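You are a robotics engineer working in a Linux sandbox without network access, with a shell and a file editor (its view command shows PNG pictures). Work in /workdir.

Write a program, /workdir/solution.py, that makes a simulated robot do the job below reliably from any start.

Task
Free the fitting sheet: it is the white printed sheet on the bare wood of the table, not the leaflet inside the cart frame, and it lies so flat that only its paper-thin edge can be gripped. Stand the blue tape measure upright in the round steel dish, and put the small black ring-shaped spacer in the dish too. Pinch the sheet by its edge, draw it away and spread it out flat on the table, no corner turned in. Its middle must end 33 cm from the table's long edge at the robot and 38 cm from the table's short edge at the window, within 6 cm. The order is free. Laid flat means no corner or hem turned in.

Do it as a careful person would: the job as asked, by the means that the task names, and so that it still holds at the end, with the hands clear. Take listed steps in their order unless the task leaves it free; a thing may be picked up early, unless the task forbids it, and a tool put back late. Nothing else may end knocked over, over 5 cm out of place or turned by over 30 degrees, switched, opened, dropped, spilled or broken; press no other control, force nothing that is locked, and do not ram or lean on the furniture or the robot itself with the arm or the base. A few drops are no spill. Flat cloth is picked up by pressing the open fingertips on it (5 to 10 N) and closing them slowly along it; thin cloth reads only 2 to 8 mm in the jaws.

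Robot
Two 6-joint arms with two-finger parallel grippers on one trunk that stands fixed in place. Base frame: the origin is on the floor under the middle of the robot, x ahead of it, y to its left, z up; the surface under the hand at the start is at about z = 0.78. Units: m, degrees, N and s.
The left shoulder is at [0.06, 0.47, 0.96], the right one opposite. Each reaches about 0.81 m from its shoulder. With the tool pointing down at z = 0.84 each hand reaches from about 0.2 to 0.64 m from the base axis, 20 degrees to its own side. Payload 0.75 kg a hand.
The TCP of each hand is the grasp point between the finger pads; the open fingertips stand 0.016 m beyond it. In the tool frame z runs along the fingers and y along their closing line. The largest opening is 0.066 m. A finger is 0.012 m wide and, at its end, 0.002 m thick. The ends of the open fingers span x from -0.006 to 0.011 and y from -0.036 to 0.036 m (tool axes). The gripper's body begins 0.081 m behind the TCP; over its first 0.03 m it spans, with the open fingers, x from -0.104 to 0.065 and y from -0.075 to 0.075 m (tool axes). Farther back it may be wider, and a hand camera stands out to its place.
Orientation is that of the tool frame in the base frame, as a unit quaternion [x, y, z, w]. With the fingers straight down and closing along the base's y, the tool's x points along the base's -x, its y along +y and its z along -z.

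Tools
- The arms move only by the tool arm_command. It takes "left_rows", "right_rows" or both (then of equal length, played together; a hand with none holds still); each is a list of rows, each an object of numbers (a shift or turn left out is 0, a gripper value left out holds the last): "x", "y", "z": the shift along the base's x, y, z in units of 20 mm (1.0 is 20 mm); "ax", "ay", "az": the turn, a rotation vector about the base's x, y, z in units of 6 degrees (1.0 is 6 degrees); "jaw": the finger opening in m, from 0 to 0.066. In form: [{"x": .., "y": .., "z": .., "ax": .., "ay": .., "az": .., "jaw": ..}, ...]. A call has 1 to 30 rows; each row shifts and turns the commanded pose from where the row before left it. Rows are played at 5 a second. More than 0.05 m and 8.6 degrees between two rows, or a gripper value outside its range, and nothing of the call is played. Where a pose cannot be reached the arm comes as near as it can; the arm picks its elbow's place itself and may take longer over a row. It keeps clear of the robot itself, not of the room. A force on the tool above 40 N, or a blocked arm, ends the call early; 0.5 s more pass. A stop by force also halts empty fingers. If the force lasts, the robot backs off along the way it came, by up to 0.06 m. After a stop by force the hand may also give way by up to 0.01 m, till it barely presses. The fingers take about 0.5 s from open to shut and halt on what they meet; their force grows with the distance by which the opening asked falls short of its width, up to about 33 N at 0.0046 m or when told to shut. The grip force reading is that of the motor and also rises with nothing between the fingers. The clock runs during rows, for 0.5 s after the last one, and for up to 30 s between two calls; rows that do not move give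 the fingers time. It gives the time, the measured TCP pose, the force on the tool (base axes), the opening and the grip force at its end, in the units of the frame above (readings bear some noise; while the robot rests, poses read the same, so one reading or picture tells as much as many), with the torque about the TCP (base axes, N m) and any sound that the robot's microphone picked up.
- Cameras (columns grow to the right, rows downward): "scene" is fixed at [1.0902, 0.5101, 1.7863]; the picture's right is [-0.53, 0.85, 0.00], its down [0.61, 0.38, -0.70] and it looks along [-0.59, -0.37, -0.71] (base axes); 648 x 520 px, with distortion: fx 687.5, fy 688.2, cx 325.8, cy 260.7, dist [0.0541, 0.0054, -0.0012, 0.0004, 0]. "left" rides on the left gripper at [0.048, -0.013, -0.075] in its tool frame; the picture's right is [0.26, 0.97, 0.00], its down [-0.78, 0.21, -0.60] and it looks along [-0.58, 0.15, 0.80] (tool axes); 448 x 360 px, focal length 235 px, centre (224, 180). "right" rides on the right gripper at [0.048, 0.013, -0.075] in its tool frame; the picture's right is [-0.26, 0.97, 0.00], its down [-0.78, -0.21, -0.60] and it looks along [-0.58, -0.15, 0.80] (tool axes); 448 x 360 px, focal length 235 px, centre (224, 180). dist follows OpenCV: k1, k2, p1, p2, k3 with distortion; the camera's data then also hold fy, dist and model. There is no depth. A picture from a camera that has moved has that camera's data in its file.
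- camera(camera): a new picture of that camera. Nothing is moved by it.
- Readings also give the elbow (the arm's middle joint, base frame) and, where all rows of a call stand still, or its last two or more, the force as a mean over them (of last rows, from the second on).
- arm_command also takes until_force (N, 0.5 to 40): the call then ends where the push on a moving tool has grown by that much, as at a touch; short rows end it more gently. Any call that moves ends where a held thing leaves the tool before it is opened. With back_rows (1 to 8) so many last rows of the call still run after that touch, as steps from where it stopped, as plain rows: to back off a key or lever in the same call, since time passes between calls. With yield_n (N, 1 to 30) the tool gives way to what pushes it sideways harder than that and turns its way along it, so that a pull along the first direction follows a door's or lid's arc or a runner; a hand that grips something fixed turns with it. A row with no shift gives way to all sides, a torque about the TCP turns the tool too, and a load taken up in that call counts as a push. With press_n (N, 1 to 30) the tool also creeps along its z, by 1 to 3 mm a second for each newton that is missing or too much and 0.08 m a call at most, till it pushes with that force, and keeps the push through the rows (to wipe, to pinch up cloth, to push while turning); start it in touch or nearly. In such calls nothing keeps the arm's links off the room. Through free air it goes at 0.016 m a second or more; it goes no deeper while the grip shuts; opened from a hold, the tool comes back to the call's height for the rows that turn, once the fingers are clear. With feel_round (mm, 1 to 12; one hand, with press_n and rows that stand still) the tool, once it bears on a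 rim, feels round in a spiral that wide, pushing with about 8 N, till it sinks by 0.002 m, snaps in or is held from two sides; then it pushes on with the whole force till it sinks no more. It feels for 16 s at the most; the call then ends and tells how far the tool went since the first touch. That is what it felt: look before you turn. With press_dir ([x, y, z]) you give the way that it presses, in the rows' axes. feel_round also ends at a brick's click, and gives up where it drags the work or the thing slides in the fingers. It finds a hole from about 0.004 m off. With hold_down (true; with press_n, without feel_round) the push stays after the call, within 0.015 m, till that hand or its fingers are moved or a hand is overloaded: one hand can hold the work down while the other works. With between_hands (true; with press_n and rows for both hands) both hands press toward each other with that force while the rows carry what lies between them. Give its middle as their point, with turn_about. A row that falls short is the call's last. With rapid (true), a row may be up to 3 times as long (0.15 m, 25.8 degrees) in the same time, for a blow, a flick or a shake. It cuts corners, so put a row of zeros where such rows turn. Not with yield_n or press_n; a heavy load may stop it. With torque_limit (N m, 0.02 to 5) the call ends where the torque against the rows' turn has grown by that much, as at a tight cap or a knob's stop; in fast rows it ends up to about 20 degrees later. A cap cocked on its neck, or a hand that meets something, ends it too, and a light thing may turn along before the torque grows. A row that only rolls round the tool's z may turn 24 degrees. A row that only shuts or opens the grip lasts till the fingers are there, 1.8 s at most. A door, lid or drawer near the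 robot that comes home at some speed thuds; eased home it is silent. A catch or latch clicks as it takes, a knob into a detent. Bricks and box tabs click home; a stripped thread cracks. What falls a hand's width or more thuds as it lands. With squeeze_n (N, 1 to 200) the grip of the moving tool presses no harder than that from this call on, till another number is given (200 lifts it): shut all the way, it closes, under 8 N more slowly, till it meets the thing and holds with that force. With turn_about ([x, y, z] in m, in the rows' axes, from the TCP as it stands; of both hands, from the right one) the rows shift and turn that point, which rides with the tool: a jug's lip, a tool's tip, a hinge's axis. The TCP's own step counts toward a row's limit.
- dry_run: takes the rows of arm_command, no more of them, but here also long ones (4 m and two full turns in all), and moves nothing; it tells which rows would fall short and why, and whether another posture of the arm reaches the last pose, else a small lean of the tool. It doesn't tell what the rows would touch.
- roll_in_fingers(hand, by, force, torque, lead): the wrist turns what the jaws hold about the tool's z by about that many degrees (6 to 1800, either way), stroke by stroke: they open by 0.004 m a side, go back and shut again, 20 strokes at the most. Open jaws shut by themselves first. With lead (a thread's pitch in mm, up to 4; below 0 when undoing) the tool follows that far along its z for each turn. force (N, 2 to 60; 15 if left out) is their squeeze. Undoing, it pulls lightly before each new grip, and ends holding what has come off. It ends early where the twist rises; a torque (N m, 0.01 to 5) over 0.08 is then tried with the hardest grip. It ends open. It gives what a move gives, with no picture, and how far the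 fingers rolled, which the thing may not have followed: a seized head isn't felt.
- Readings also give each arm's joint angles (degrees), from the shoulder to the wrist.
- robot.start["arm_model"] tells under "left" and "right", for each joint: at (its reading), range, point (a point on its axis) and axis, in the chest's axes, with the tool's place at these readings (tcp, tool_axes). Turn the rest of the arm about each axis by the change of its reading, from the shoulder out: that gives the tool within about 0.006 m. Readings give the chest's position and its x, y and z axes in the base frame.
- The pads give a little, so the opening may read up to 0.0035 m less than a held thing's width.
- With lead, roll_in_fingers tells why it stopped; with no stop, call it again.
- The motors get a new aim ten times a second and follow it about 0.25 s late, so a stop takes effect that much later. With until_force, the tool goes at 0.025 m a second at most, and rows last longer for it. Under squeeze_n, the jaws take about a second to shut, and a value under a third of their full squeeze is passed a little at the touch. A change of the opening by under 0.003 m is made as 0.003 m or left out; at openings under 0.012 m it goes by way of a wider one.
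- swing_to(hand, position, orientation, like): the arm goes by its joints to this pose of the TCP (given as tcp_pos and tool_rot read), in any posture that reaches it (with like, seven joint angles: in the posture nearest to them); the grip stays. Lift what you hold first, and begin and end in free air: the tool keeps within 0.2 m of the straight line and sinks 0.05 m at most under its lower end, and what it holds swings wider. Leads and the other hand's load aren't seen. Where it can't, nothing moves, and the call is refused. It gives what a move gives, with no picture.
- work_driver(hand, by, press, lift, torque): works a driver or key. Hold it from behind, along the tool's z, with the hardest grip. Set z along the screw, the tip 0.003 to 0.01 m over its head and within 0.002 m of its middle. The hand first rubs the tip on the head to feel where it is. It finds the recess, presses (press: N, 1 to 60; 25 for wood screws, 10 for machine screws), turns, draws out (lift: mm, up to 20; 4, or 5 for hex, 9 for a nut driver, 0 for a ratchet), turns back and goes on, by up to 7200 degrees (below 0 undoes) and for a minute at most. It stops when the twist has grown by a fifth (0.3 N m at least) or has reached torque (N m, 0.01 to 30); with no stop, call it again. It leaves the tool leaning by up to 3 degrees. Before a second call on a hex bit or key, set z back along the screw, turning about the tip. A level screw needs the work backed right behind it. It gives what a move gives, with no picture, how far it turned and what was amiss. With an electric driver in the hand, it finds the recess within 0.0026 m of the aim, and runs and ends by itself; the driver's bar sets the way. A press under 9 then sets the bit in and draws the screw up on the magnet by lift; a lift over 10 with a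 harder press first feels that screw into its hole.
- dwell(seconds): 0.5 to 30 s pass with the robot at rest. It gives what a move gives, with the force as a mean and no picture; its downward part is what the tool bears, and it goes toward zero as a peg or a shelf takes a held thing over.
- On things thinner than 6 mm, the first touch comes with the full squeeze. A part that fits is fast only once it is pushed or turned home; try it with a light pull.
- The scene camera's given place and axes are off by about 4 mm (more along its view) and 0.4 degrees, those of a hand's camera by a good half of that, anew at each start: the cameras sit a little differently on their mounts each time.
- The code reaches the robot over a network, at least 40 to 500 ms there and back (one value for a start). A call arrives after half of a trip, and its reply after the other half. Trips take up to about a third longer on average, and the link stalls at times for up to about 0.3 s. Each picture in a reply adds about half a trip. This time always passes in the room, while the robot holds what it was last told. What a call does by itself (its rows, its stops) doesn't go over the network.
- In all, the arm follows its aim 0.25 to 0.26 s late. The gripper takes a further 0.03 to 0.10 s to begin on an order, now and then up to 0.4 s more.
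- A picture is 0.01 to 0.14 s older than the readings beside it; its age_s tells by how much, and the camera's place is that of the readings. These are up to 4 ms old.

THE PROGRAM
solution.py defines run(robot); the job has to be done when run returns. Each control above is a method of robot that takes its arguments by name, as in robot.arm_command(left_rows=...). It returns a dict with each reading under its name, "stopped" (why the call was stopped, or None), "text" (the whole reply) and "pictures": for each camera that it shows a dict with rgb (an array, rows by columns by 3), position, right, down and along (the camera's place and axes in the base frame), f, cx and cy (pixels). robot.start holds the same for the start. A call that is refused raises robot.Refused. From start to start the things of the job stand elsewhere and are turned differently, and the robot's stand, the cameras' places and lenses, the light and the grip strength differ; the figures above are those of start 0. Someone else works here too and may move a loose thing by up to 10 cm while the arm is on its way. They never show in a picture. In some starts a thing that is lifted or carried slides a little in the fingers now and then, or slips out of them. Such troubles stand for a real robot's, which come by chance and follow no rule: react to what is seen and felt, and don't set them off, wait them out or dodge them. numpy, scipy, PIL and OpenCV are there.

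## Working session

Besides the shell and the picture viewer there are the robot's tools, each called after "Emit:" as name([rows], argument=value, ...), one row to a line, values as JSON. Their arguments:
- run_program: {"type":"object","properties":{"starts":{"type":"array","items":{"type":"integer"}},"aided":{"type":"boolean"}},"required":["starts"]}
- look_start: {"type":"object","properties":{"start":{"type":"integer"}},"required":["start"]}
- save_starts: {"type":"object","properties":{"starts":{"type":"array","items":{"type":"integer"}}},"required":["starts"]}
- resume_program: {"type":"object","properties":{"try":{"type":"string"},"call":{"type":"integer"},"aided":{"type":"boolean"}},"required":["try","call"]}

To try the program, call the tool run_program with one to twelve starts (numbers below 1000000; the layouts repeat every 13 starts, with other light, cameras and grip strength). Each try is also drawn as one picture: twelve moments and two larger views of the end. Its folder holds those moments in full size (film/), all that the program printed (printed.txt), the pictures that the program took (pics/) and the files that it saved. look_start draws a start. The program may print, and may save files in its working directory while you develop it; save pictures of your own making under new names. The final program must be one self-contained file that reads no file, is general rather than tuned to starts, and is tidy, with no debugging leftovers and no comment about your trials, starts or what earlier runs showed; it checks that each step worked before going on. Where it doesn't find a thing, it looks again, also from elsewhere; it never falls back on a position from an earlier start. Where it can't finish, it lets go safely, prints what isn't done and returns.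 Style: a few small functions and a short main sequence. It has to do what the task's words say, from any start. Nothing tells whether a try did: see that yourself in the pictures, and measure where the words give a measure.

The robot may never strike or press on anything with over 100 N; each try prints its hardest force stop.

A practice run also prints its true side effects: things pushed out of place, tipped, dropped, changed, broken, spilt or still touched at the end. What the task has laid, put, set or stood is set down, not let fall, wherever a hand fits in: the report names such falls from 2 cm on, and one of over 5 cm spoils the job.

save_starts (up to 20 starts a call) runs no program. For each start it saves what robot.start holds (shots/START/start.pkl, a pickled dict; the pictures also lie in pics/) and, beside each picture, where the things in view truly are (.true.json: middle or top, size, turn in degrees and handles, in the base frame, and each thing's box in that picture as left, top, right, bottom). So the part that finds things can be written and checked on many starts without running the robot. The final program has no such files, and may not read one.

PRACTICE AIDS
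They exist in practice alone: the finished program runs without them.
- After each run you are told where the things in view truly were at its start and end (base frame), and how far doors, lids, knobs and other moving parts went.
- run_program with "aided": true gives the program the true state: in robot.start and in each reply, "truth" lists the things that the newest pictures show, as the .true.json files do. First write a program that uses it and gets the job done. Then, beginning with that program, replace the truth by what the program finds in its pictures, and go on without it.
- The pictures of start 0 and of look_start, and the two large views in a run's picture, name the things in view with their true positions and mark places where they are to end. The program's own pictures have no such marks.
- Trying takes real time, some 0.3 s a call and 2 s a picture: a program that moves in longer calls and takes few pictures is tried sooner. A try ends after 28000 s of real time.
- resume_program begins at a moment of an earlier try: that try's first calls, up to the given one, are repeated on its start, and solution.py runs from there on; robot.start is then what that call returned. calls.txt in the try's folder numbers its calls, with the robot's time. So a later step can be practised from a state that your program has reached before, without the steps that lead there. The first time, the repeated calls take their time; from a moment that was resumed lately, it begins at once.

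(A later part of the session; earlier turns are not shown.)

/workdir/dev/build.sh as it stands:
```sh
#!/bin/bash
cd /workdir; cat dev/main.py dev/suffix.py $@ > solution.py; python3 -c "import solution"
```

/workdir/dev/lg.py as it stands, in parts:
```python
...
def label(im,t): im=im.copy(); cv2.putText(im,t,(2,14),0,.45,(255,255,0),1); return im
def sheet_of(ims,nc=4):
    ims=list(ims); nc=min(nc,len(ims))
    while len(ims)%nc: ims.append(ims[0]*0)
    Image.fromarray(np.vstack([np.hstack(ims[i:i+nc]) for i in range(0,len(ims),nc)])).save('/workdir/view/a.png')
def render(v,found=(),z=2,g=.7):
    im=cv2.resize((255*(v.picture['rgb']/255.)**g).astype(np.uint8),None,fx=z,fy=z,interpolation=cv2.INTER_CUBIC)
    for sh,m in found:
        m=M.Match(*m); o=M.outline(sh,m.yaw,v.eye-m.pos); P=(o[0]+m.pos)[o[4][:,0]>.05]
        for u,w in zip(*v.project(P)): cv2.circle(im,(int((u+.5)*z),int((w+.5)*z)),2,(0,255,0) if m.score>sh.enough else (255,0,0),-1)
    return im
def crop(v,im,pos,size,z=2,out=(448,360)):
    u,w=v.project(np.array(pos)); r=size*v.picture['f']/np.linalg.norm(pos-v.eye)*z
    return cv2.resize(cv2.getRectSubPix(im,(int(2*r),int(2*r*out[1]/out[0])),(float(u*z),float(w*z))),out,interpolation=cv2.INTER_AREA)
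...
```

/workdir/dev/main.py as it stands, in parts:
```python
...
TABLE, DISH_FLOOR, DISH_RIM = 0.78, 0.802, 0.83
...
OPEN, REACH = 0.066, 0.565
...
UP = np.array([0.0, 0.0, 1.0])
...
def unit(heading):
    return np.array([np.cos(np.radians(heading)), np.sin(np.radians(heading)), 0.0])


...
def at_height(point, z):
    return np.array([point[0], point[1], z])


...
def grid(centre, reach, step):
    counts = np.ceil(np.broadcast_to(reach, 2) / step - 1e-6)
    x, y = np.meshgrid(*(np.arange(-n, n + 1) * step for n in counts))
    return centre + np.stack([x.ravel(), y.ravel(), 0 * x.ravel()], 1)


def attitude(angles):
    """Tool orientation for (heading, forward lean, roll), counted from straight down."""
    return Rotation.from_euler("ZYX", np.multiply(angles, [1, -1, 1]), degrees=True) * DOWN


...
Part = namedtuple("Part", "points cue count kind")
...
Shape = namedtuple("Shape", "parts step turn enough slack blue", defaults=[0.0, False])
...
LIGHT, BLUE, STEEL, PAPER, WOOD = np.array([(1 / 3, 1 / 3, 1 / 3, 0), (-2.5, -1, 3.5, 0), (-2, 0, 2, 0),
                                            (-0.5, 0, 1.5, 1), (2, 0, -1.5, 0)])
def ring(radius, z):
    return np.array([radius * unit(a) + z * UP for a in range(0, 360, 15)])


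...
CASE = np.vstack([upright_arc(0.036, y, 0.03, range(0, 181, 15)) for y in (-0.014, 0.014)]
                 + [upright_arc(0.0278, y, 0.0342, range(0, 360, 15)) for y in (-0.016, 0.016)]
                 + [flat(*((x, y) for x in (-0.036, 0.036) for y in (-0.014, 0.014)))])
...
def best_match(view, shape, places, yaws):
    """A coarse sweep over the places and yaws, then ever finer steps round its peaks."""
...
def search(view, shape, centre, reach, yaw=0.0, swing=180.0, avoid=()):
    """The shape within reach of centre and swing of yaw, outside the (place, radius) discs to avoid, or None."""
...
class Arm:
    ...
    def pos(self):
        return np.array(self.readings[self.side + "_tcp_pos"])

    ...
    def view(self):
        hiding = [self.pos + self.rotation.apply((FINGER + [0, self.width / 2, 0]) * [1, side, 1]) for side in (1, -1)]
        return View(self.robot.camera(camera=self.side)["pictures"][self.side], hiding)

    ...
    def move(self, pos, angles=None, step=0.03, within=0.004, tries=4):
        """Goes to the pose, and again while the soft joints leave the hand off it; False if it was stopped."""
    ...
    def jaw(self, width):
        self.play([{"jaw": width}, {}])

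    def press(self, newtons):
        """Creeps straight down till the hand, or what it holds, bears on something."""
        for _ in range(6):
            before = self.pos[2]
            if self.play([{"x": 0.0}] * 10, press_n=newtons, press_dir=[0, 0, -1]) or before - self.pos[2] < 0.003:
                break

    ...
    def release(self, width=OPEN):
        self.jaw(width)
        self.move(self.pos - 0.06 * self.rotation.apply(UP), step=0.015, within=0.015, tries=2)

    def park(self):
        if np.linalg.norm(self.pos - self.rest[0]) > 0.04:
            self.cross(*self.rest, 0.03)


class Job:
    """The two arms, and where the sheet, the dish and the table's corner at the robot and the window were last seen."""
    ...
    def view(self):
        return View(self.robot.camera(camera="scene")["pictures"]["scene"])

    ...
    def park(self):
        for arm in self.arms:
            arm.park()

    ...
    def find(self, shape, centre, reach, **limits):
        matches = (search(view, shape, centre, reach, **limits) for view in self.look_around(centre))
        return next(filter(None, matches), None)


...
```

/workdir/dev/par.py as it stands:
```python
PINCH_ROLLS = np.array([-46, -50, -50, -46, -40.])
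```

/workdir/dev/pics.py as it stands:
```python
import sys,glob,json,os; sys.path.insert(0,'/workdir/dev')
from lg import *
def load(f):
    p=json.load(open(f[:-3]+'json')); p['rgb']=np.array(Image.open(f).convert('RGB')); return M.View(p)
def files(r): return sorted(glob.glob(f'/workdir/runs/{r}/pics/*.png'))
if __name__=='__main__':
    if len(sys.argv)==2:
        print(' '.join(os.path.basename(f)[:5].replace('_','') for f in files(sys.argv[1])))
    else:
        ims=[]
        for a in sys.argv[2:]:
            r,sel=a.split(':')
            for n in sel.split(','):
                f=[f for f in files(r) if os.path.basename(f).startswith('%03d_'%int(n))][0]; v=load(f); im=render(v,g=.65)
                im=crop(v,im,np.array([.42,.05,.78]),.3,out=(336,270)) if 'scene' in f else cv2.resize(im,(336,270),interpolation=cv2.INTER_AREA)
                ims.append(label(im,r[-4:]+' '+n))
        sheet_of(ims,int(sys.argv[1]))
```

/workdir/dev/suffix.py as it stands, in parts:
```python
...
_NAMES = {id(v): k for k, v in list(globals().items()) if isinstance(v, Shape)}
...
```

View /workdir/view/a.png

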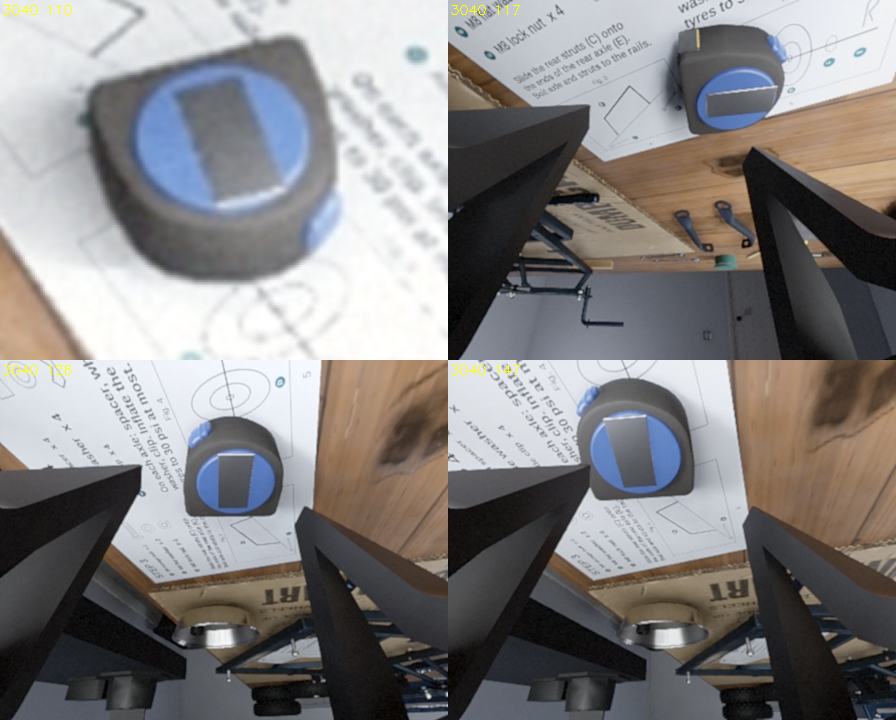

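```bash
cd /workdir && cat > dev/r8.py <<'E'

LYING = Shape([Part((CASE - [0, -0.016, 0.03])[:, [2, 0, 1]] * [-1, 1, 1], LIGHT, 48, "edge"),
               Part(ring(0.0278, 0.032) - [0.0042, 0, 0], BLUE, 28, "solid")], 0.005, 15, 0.6, slack=0.016)
_NAMES[id(LYING)] = 'LYING'
def _say(tag, arm):
    t = _S['truth'].get('tape measure'); print(tag, np.round(arm.pos, 3), np.round(arm.angles), arm.width, t and (t['centre'], t['yaw'], t['tilt'], t['foot_top_z']))
def _test(robot):
    job = Job(robot); job.view()
    m = job.find(LYING._replace(slack=0), np.array([0.42, 0.12, TABLE]), 0.15); print(m)
    arm = job.left; arm.jaw(OPEN)
    def pose(m, back, up):
        angles = np.array([m.yaw, LEAN, 0])
        tip = m.pos - unit(m.yaw) * back + UP * up
        return tip - attitude(angles).apply([-0.001, 0, 0.016]), angles
    for back, up in ((0.07, 0.08), (0.06, 0.06), (0.05, 0.03), (0.04, 0.014)):
        (arm.travel if up > .07 else arm.move)(*pose(m, back, up))
        m = search(arm.view(), LYING, at_height(m.pos, TABLE), 0.05 if up > .07 else .015, m.yaw, 30) or m; print(m)
    _say('before', arm)
    arm.move(*pose(m, D, 0.014), step=0.005, within=0.002); arm.view(); _say('at', arm)
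    arm.jaw(0.0); arm.view(); _say('shut', arm)
    p, a = arm.pos, arm.angles
    for k in range(1, 7):
        arm.move(p + UP * min(0.02 * k, 0.06), a - [0, 15 * k, 0], step=0.01, within=0.005, tries=2); job.view(); _say(k, arm)
        if not arm.holding: break
    if arm.holding: arm.press(4); _say('down', arm)
    arm.release(); job.park(); job.view(); _say('end', arm)
E
echo "LEAN, D = 45, 0.016" > dev/par.py; dev/build.sh dev/r8.py dev/par.py
```

```text
(no output)
```

Emit:
resume_program(try="107_start3040", call=96, aided=true)

```text
start 3040: the program ran to its end; ended at 124 s after 28 calls; force stops 2, the hardest at 40 N; side effects: tape measure tipped; picture: runs/129_start3040/film.png
truly, at the start (base frame, m): tape measure middle [0.435, 0.221, 0.814], turned 177.0 degrees; parts dish top [0.38, -0.14, 0.802], turned 90.0 degrees; wheel spacer middle [0.332, 0.072, 0.791], turned 63.0 degrees; wheel fitting sheet middle [0.415, 0.135, 0.78], its own corners [[0.533, 0.001, 0.78], [0.513, 0.284, 0.78], [0.297, 0.269, 0.78], [0.317, -0.014, 0.78]], 100% lying open; assembly table right end top [0.61, 0.14, 0.78], turned 90.0 degrees; steel parts dish middle [0.38, -0.14, 0.809], turned 90.0 degrees; lock nut middle [0.512, -0.218, 0.849], turned 90.0 degrees
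truly, at the end (base frame, m): tape measure middle [0.454, 0.132, 0.796], turned 179.0 degrees; parts dish top [0.38, -0.14, 0.802], turned 90.0 degrees; wheel spacer middle [0.348, -0.131, 0.813], turned -1.0 degrees; wheel fitting sheet middle [0.419, 0.1, 0.788], its own corners [[0.544, -0.028, 0.787], [0.507, 0.253, 0.78], [0.293, 0.225, 0.78], [0.334, -0.03, 0.782]], 100% lying open; assembly table right end top [0.61, 0.14, 0.78], turned 90.0 degrees; steel parts dish middle [0.38, -0.14, 0.809], turned 90.0 degrees; lock nut middle [0.512, -0.218, 0.849], turned 90.0 degrees; lock nut middle [0.333, -0.542, 0.849], turned 90.0 degrees
Match(pos=array([0.454375 , 0.1565625, 0.78     ]), yaw=np.float64(-104.0625), score=np.float64(0.8427825991713163))
Match(pos=array([0.454375 , 0.1565625, 0.78     ]), yaw=np.float64(-104.0625), score=np.float64(0.8427825991713163))
Match(pos=array([0.454375 , 0.1565625, 0.78     ]), yaw=np.float64(-104.0625), score=np.float64(0.8427825991713163))
Match(pos=array([0.454375 , 0.1565625, 0.78     ]), yaw=np.float64(-104.0625), score=np.float64(0.8427825991713163))
Match(pos=array([0.454375 , 0.1565625, 0.78     ]), yaw=np.float64(-104.0625), score=np.float64(0.8427825991713163))
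before [0.472 0.208 0.818] [-103.   46.    0.] 0.0659 ([0.461, 0.159, 0.796], 169.0, 90, [0.78, 0.812])
at [0.467 0.179 0.818] [-105.   46.    1.] 0.0659 ([0.459, 0.132, 0.796], 172.0, 90, [0.78, 0.812])
shut [0.467 0.18  0.817] [-105.   46.    2.] 0.0 ([0.454, 0.132, 0.796], 179.0, 90, [0.78, 0.812])
1 [0.469 0.179 0.837] [-105.   30.    2.] 0.0 ([0.454, 0.132, 0.796], 179.0, 90, [0.78, 0.812])
end [0.162 0.188 1.064] [-72.  -1.   3.] 0.0659 ([0.454, 0.132, 0.796], 179.0, 90, [0.78, 0.812])
 stops 2
```

```bash
cd /workdir && cat runs/129_start3040/events.txt | cut -c1-250; python3 dev/lg.py 129_start3040:1:9
```

```text
2 0 see 1 ? [0.454, 0.157] -104 0.84 
7 104 see 2 LYING [0.47, 0.151, 0.789] -129 0.55 NO
9 106 see 3 LYING [0.471, 0.151, 0.788] -131 0.56 NO
11 107 see 4 LYING [0.466, 0.169, 0.776] -87 0.36 NO
13 109 STOP stopped in row 1 (left hand): the force on the tool passed its limit at 40 N (the readings are from after the stop); the commanded pose is now the mea [0.4723, 0.2077, 0.8175] [-2.9, -0.3, -0.8] [0.12, -0.15, 0.2]
14 109 see 5 LYING [0.434, 0.161, 0.773] -109 0.33 NO
17 114 STOP stopped in row 3 (left hand): the force on the tool passed its limit at 40 N (the readings are from after the stop); the commanded pose is now the mea [0.4671, 0.1794, 0.8176] [6.1, -3.3, 0.7] [0.25, -0.04, 0.03]
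```

View /workdir/view/a.png

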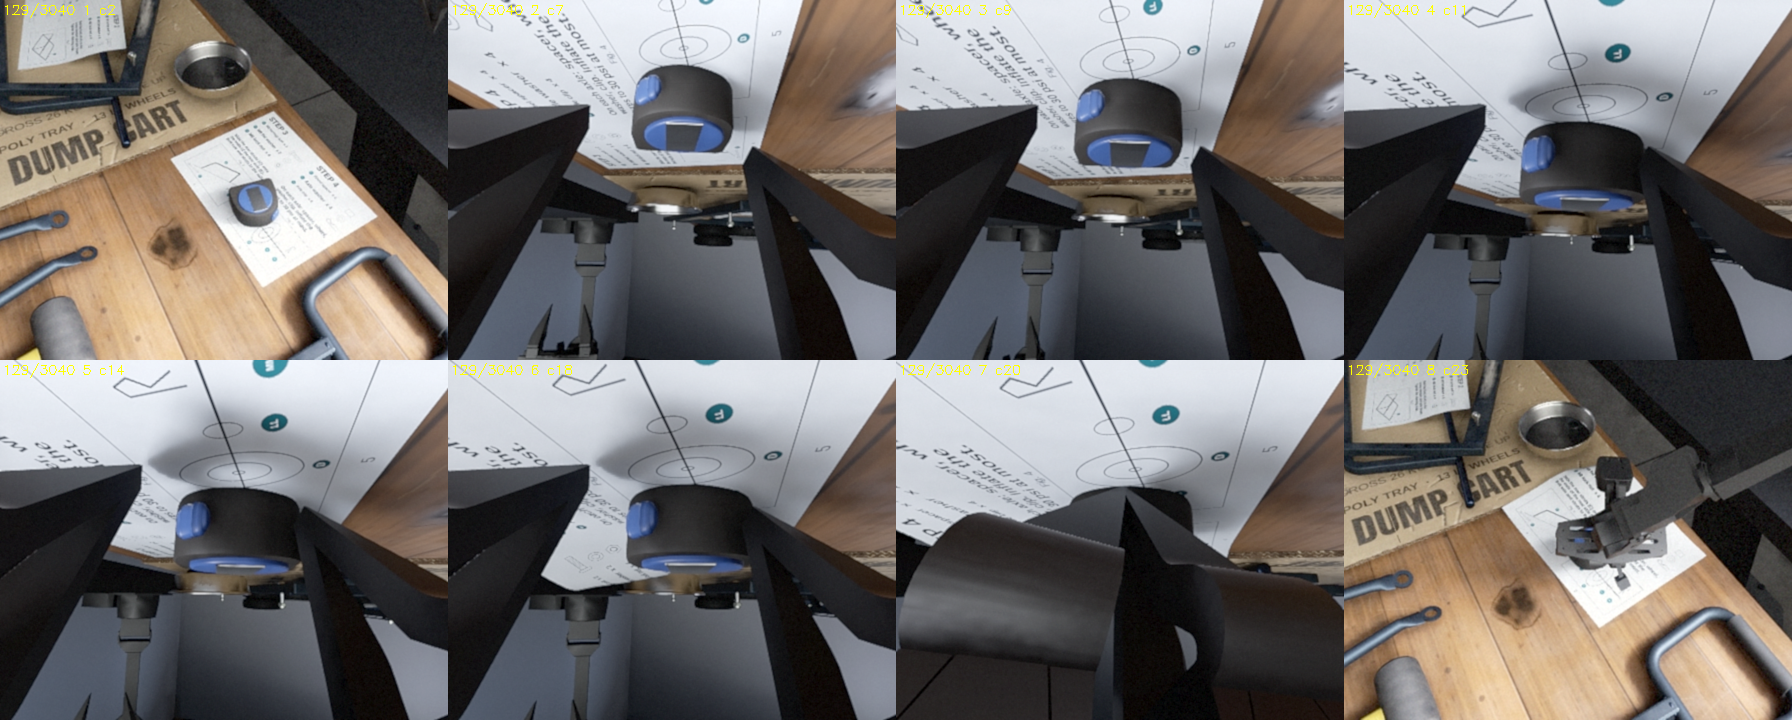

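```bash
cd /workdir && cat > dev/t63.py <<'E'
import sys; sys.path.insert(0,'/workdir/dev')
from pics import *
P=M.Part
C=(M.CASE - [0, -0.016, 0.03])[:, [2, 0, 1]] * [-1, 1, 1]
LY=M.Shape([P(C, M.LIGHT, 48, "edge"),P(M.ring(0.0278, 0.032) - [0.0042, 0, 0], M.BLUE, 28, "solid")], 0.005, 15, 0.6, slack=0.016)
ims=[]
for r,ns in (('107_start3040',(110,117,126,136,147,156,169,179,188,198,205,214)),):
    for n in ns:
        f=[f for f in files(r) if os.path.basename(f).startswith('%03d_'%n)][0]; v=load(f)
        sh=LY._replace(slack=0) if 'scene' in f else LY
        m=M.best_match(v,sh,M.grid(np.array([.455,.16,.78]),.05,.005),np.arange(-180,180,15.))
        print(n,m.pos.round(3),round(m.yaw),round(m.score,2))
        ims.append(label(crop(v,render(v,[(sh,m)]),m.pos,.09,out=(336,270)),str(n)))
sheet_of(ims,4)
E
python3 dev/t63.py
```

```text
110 [0.454 0.157 0.78 ] -103 0.84
117 [0.448 0.187 0.768] -96 0.7
126 [0.456 0.17  0.79 ] -91 0.74
136 [0.45  0.188 0.771] -93 0.71
147 [0.452 0.166 0.792] -90 0.71
156 [0.446 0.186 0.773] -94 0.7
169 [0.446 0.178 0.78 ] -92 0.7
179 [0.446 0.168 0.783] -94 0.69
188 [0.448 0.187 0.767] -94 0.71
198 [0.456 0.169 0.791] -90 0.74
205 [0.45  0.188 0.769] -96 0.73
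214 [0.456 0.164 0.794] -89 0.68
```

View /workdir/view/a.png

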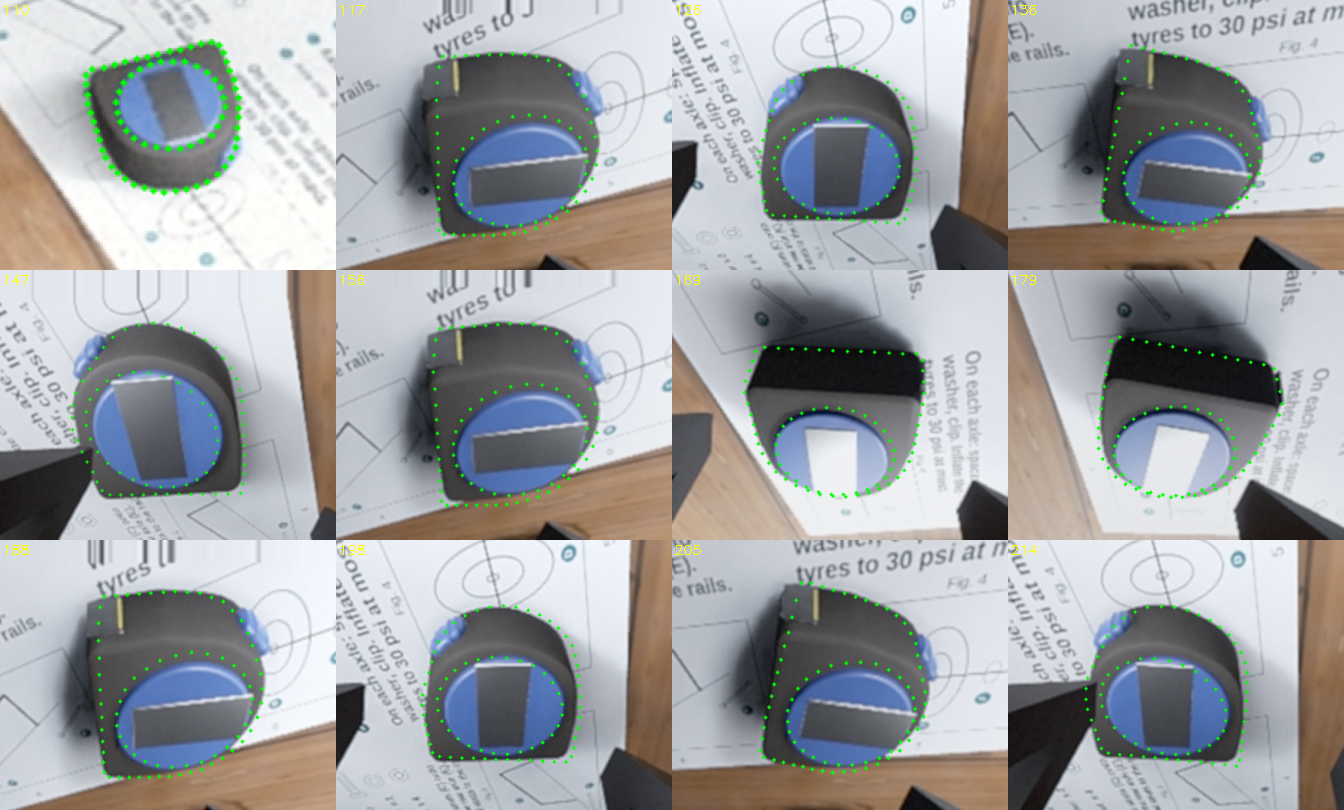

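```bash
cd /workdir && python3 - <<'E'
s=open('dev/r8.py').read()
s=s.replace("for back, up in ((0.07, 0.08), (0.06, 0.06), (0.05, 0.03), (0.04, 0.014)):","for back, up in ((0.06, 0.09), (0.05, 0.06), (0.04, 0.04)):")
s=s.replace("m = search(arm.view(), LYING, at_height(m.pos, TABLE), 0.05 if up > .07 else .015, m.yaw, 30) or m; print(m)","m = search(arm.view(), LYING, at_height(m.pos, TABLE), 0.05 if up > .07 else .015, m.yaw, 30) or m; print(m.pos.round(3), round(m.yaw), round(m.score, 2))")
s=s.replace("_say('before', arm)","arm.move(*pose(m, 0.035, 0.014), step=0.01, within=0.003); _say('before', arm)")
s=s.replace("for k in range(1, 7):","for k in range(1, 6):")
open('dev/r8.py','w').write(s)
E
echo "LEAN, D = 25, 0.016" > dev/par.py; dev/build.sh dev/r8.py dev/par.py
```

```text
(no output)
```

Emit:
resume_program(try="107_start3040", call=96, aided=true)

```text
start 3040: the program ran to its end; ended at 122 s after 28 calls; force stops 0; side effects: tape measure tipped; picture: runs/130_start3040/film.png
truly, at the start (base frame, m): tape measure middle [0.435, 0.221, 0.814], turned 177.0 degrees; parts dish top [0.38, -0.14, 0.802], turned 90.0 degrees; wheel spacer middle [0.332, 0.072, 0.791], turned 63.0 degrees; wheel fitting sheet middle [0.415, 0.135, 0.78], its own corners [[0.533, 0.001, 0.78], [0.513, 0.284, 0.78], [0.297, 0.269, 0.78], [0.317, -0.014, 0.78]], 100% lying open; assembly table right end top [0.61, 0.14, 0.78], turned 90.0 degrees; steel parts dish middle [0.38, -0.14, 0.809], turned 90.0 degrees; lock nut middle [0.512, -0.218, 0.849], turned 90.0 degrees
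truly, at the end (base frame, m): tape measure middle [0.455, 0.149, 0.796], turned 180.0 degrees; parts dish top [0.38, -0.14, 0.802], turned 90.0 degrees; wheel spacer middle [0.348, -0.131, 0.813], turned -1.0 degrees; wheel fitting sheet middle [0.415, 0.135, 0.78], its own corners [[0.533, 0.001, 0.78], [0.513, 0.284, 0.78], [0.298, 0.269, 0.78], [0.318, -0.015, 0.78]], 100% lying open; assembly table right end top [0.61, 0.14, 0.78], turned 90.0 degrees; steel parts dish middle [0.38, -0.14, 0.809], turned 90.0 degrees; lock nut middle [0.512, -0.218, 0.849], turned 90.0 degrees; lock nut middle [0.333, -0.542, 0.849], turned 90.0 degrees
Match(pos=array([0.4546875, 0.1565625, 0.78     ]), yaw=np.float64(-103.125), score=np.float64(0.8385119968800885))
[0.459 0.157 0.79 ] -94 0.63
[0.46  0.166 0.788] -97 0.65
[0.465 0.169 0.788] -96 0.65
before [0.47  0.212 0.816] [-96.  25.   0.] 0.0659 ([0.458, 0.167, 0.796], 168.0, 90, [0.78, 0.812])
at [0.467 0.193 0.815] [-95.  25.  -0.] 0.0659 ([0.458, 0.167, 0.796], 168.0, 90, [0.78, 0.812])
shut [0.468 0.193 0.815] [-96.  25.   0.] 0.0 ([0.455, 0.149, 0.796], 180.0, 90, [0.78, 0.812])
1 [0.467 0.194 0.829] [-95.  10.  -1.] 0.0 ([0.455, 0.149, 0.796], 180.0, 90, [0.78, 0.812])
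end [0.164 0.189 1.071] [-70.  -1.   3.] 0.0659 ([0.455, 0.149, 0.796], 180.0, 90, [0.78, 0.812])
 stops 0
```

```bash
cd /workdir && python3 dev/lg.py 130_start3040:2:10
```

```text
(no output)
```

View /workdir/view/a.png

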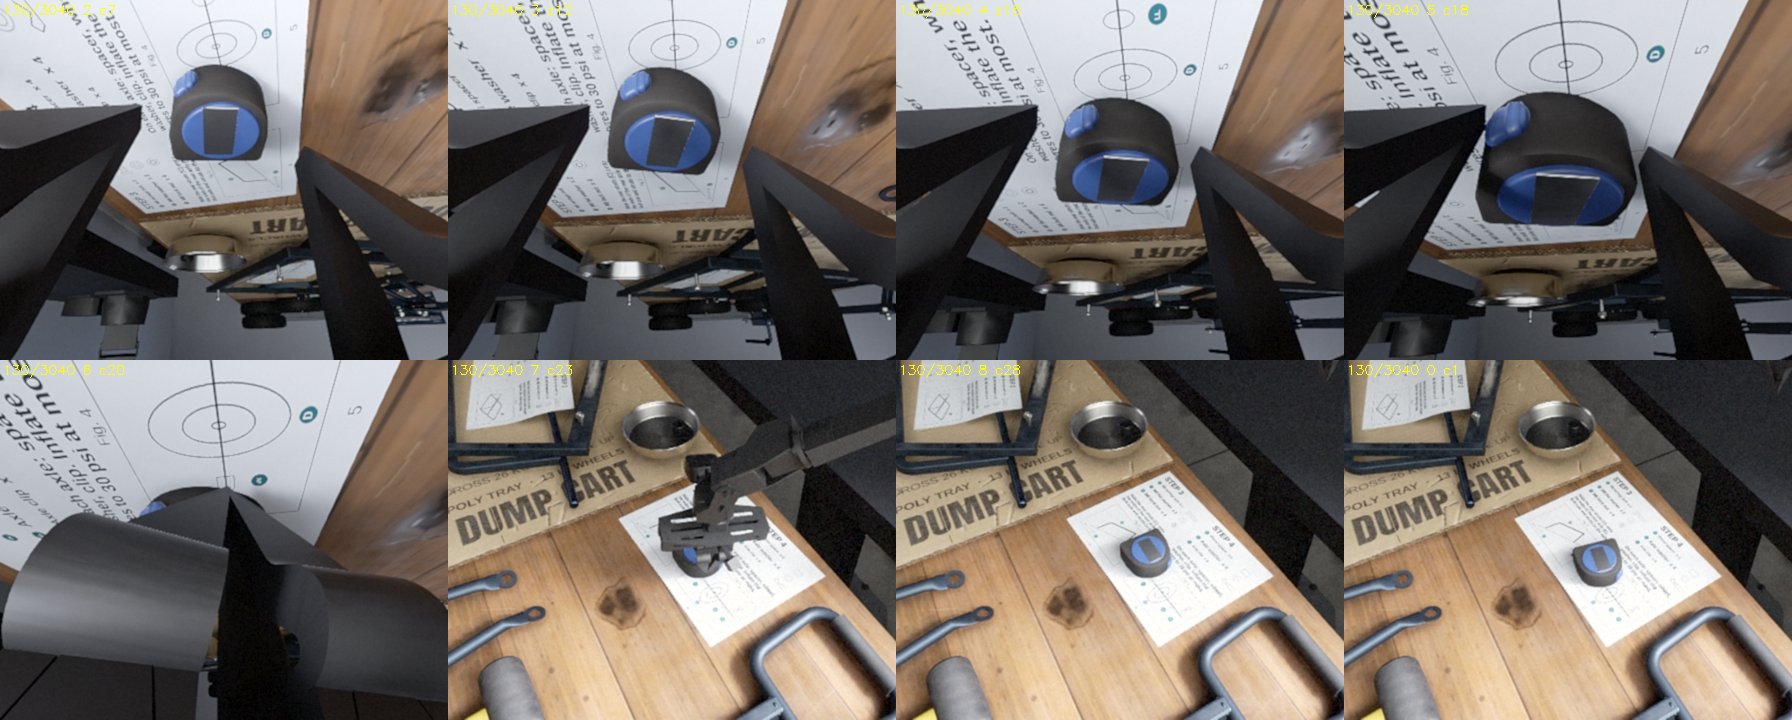

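```bash
cd /workdir && echo "LEAN, D = 25, 0.004" > dev/par.py; dev/build.sh dev/r8.py dev/par.py
```

```text
(no output)
```

Emit:
resume_program(try="107_start3040", call=96, aided=true)

```text
start 3040: the program ran to its end; ended at 126 s after 31 calls; force stops 0; side effects: tape measure tipped; picture: runs/131_start3040/film.png
truly, at the start (base frame, m): tape measure middle [0.435, 0.221, 0.814], turned 177.0 degrees; parts dish top [0.38, -0.14, 0.802], turned 90.0 degrees; wheel spacer middle [0.332, 0.072, 0.791], turned 63.0 degrees; wheel fitting sheet middle [0.415, 0.135, 0.78], its own corners [[0.533, 0.001, 0.78], [0.513, 0.284, 0.78], [0.297, 0.269, 0.78], [0.317, -0.014, 0.78]], 100% lying open; assembly table right end top [0.61, 0.14, 0.78], turned 90.0 degrees; steel parts dish middle [0.38, -0.14, 0.809], turned 90.0 degrees; lock nut middle [0.512, -0.218, 0.849], turned 90.0 degrees
truly, at the end (base frame, m): tape measure middle [0.442, 0.13, 0.796], turned 162.0 degrees; parts dish top [0.38, -0.14, 0.802], turned 90.0 degrees; wheel spacer middle [0.348, -0.131, 0.813], turned -1.0 degrees; wheel fitting sheet middle [0.415, 0.135, 0.78], its own corners [[0.533, 0.001, 0.78], [0.513, 0.284, 0.78], [0.298, 0.269, 0.78], [0.317, -0.014, 0.78]], 100% lying open; assembly table right end top [0.61, 0.14, 0.78], turned 90.0 degrees; steel parts dish middle [0.38, -0.14, 0.809], turned 90.0 degrees; lock nut middle [0.512, -0.218, 0.849], turned 90.0 degrees; lock nut middle [0.333, -0.542, 0.849], turned 90.0 degrees
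Match(pos=array([0.4546875, 0.1565625, 0.78     ]), yaw=np.float64(-103.125), score=np.float64(0.8385119968800885))
[0.459 0.157 0.79 ] -95 0.63
[0.461 0.166 0.787] -100 0.65
[0.464 0.165 0.787] -110 0.64
before [0.479 0.206 0.815] [-109.   25.    0.] 0.0659 ([0.458, 0.167, 0.796], 168.0, 90, [0.78, 0.812])
at [0.469 0.175 0.815] [-110.   25.    0.] 0.0659 ([0.456, 0.151, 0.796], 169.0, 90, [0.78, 0.812])
shut [0.467 0.175 0.814] [-110.   25.   -0.] 0.0 ([0.442, 0.13, 0.796], 162.0, 90, [0.78, 0.812])
1 [0.467 0.175 0.828] [-110.   10.   -1.] 0.0 ([0.442, 0.13, 0.796], 162.0, 90, [0.78, 0.812])
end [0.166 0.187 1.063] [-70.  -2.   3.] 0.0659 ([0.442, 0.13, 0.796], 162.0, 90, [0.78, 0.812])
 stops 0
```

```bash
cd /workdir && python3 dev/lg.py 131_start3040:4:12
```

```text
(no output)
```

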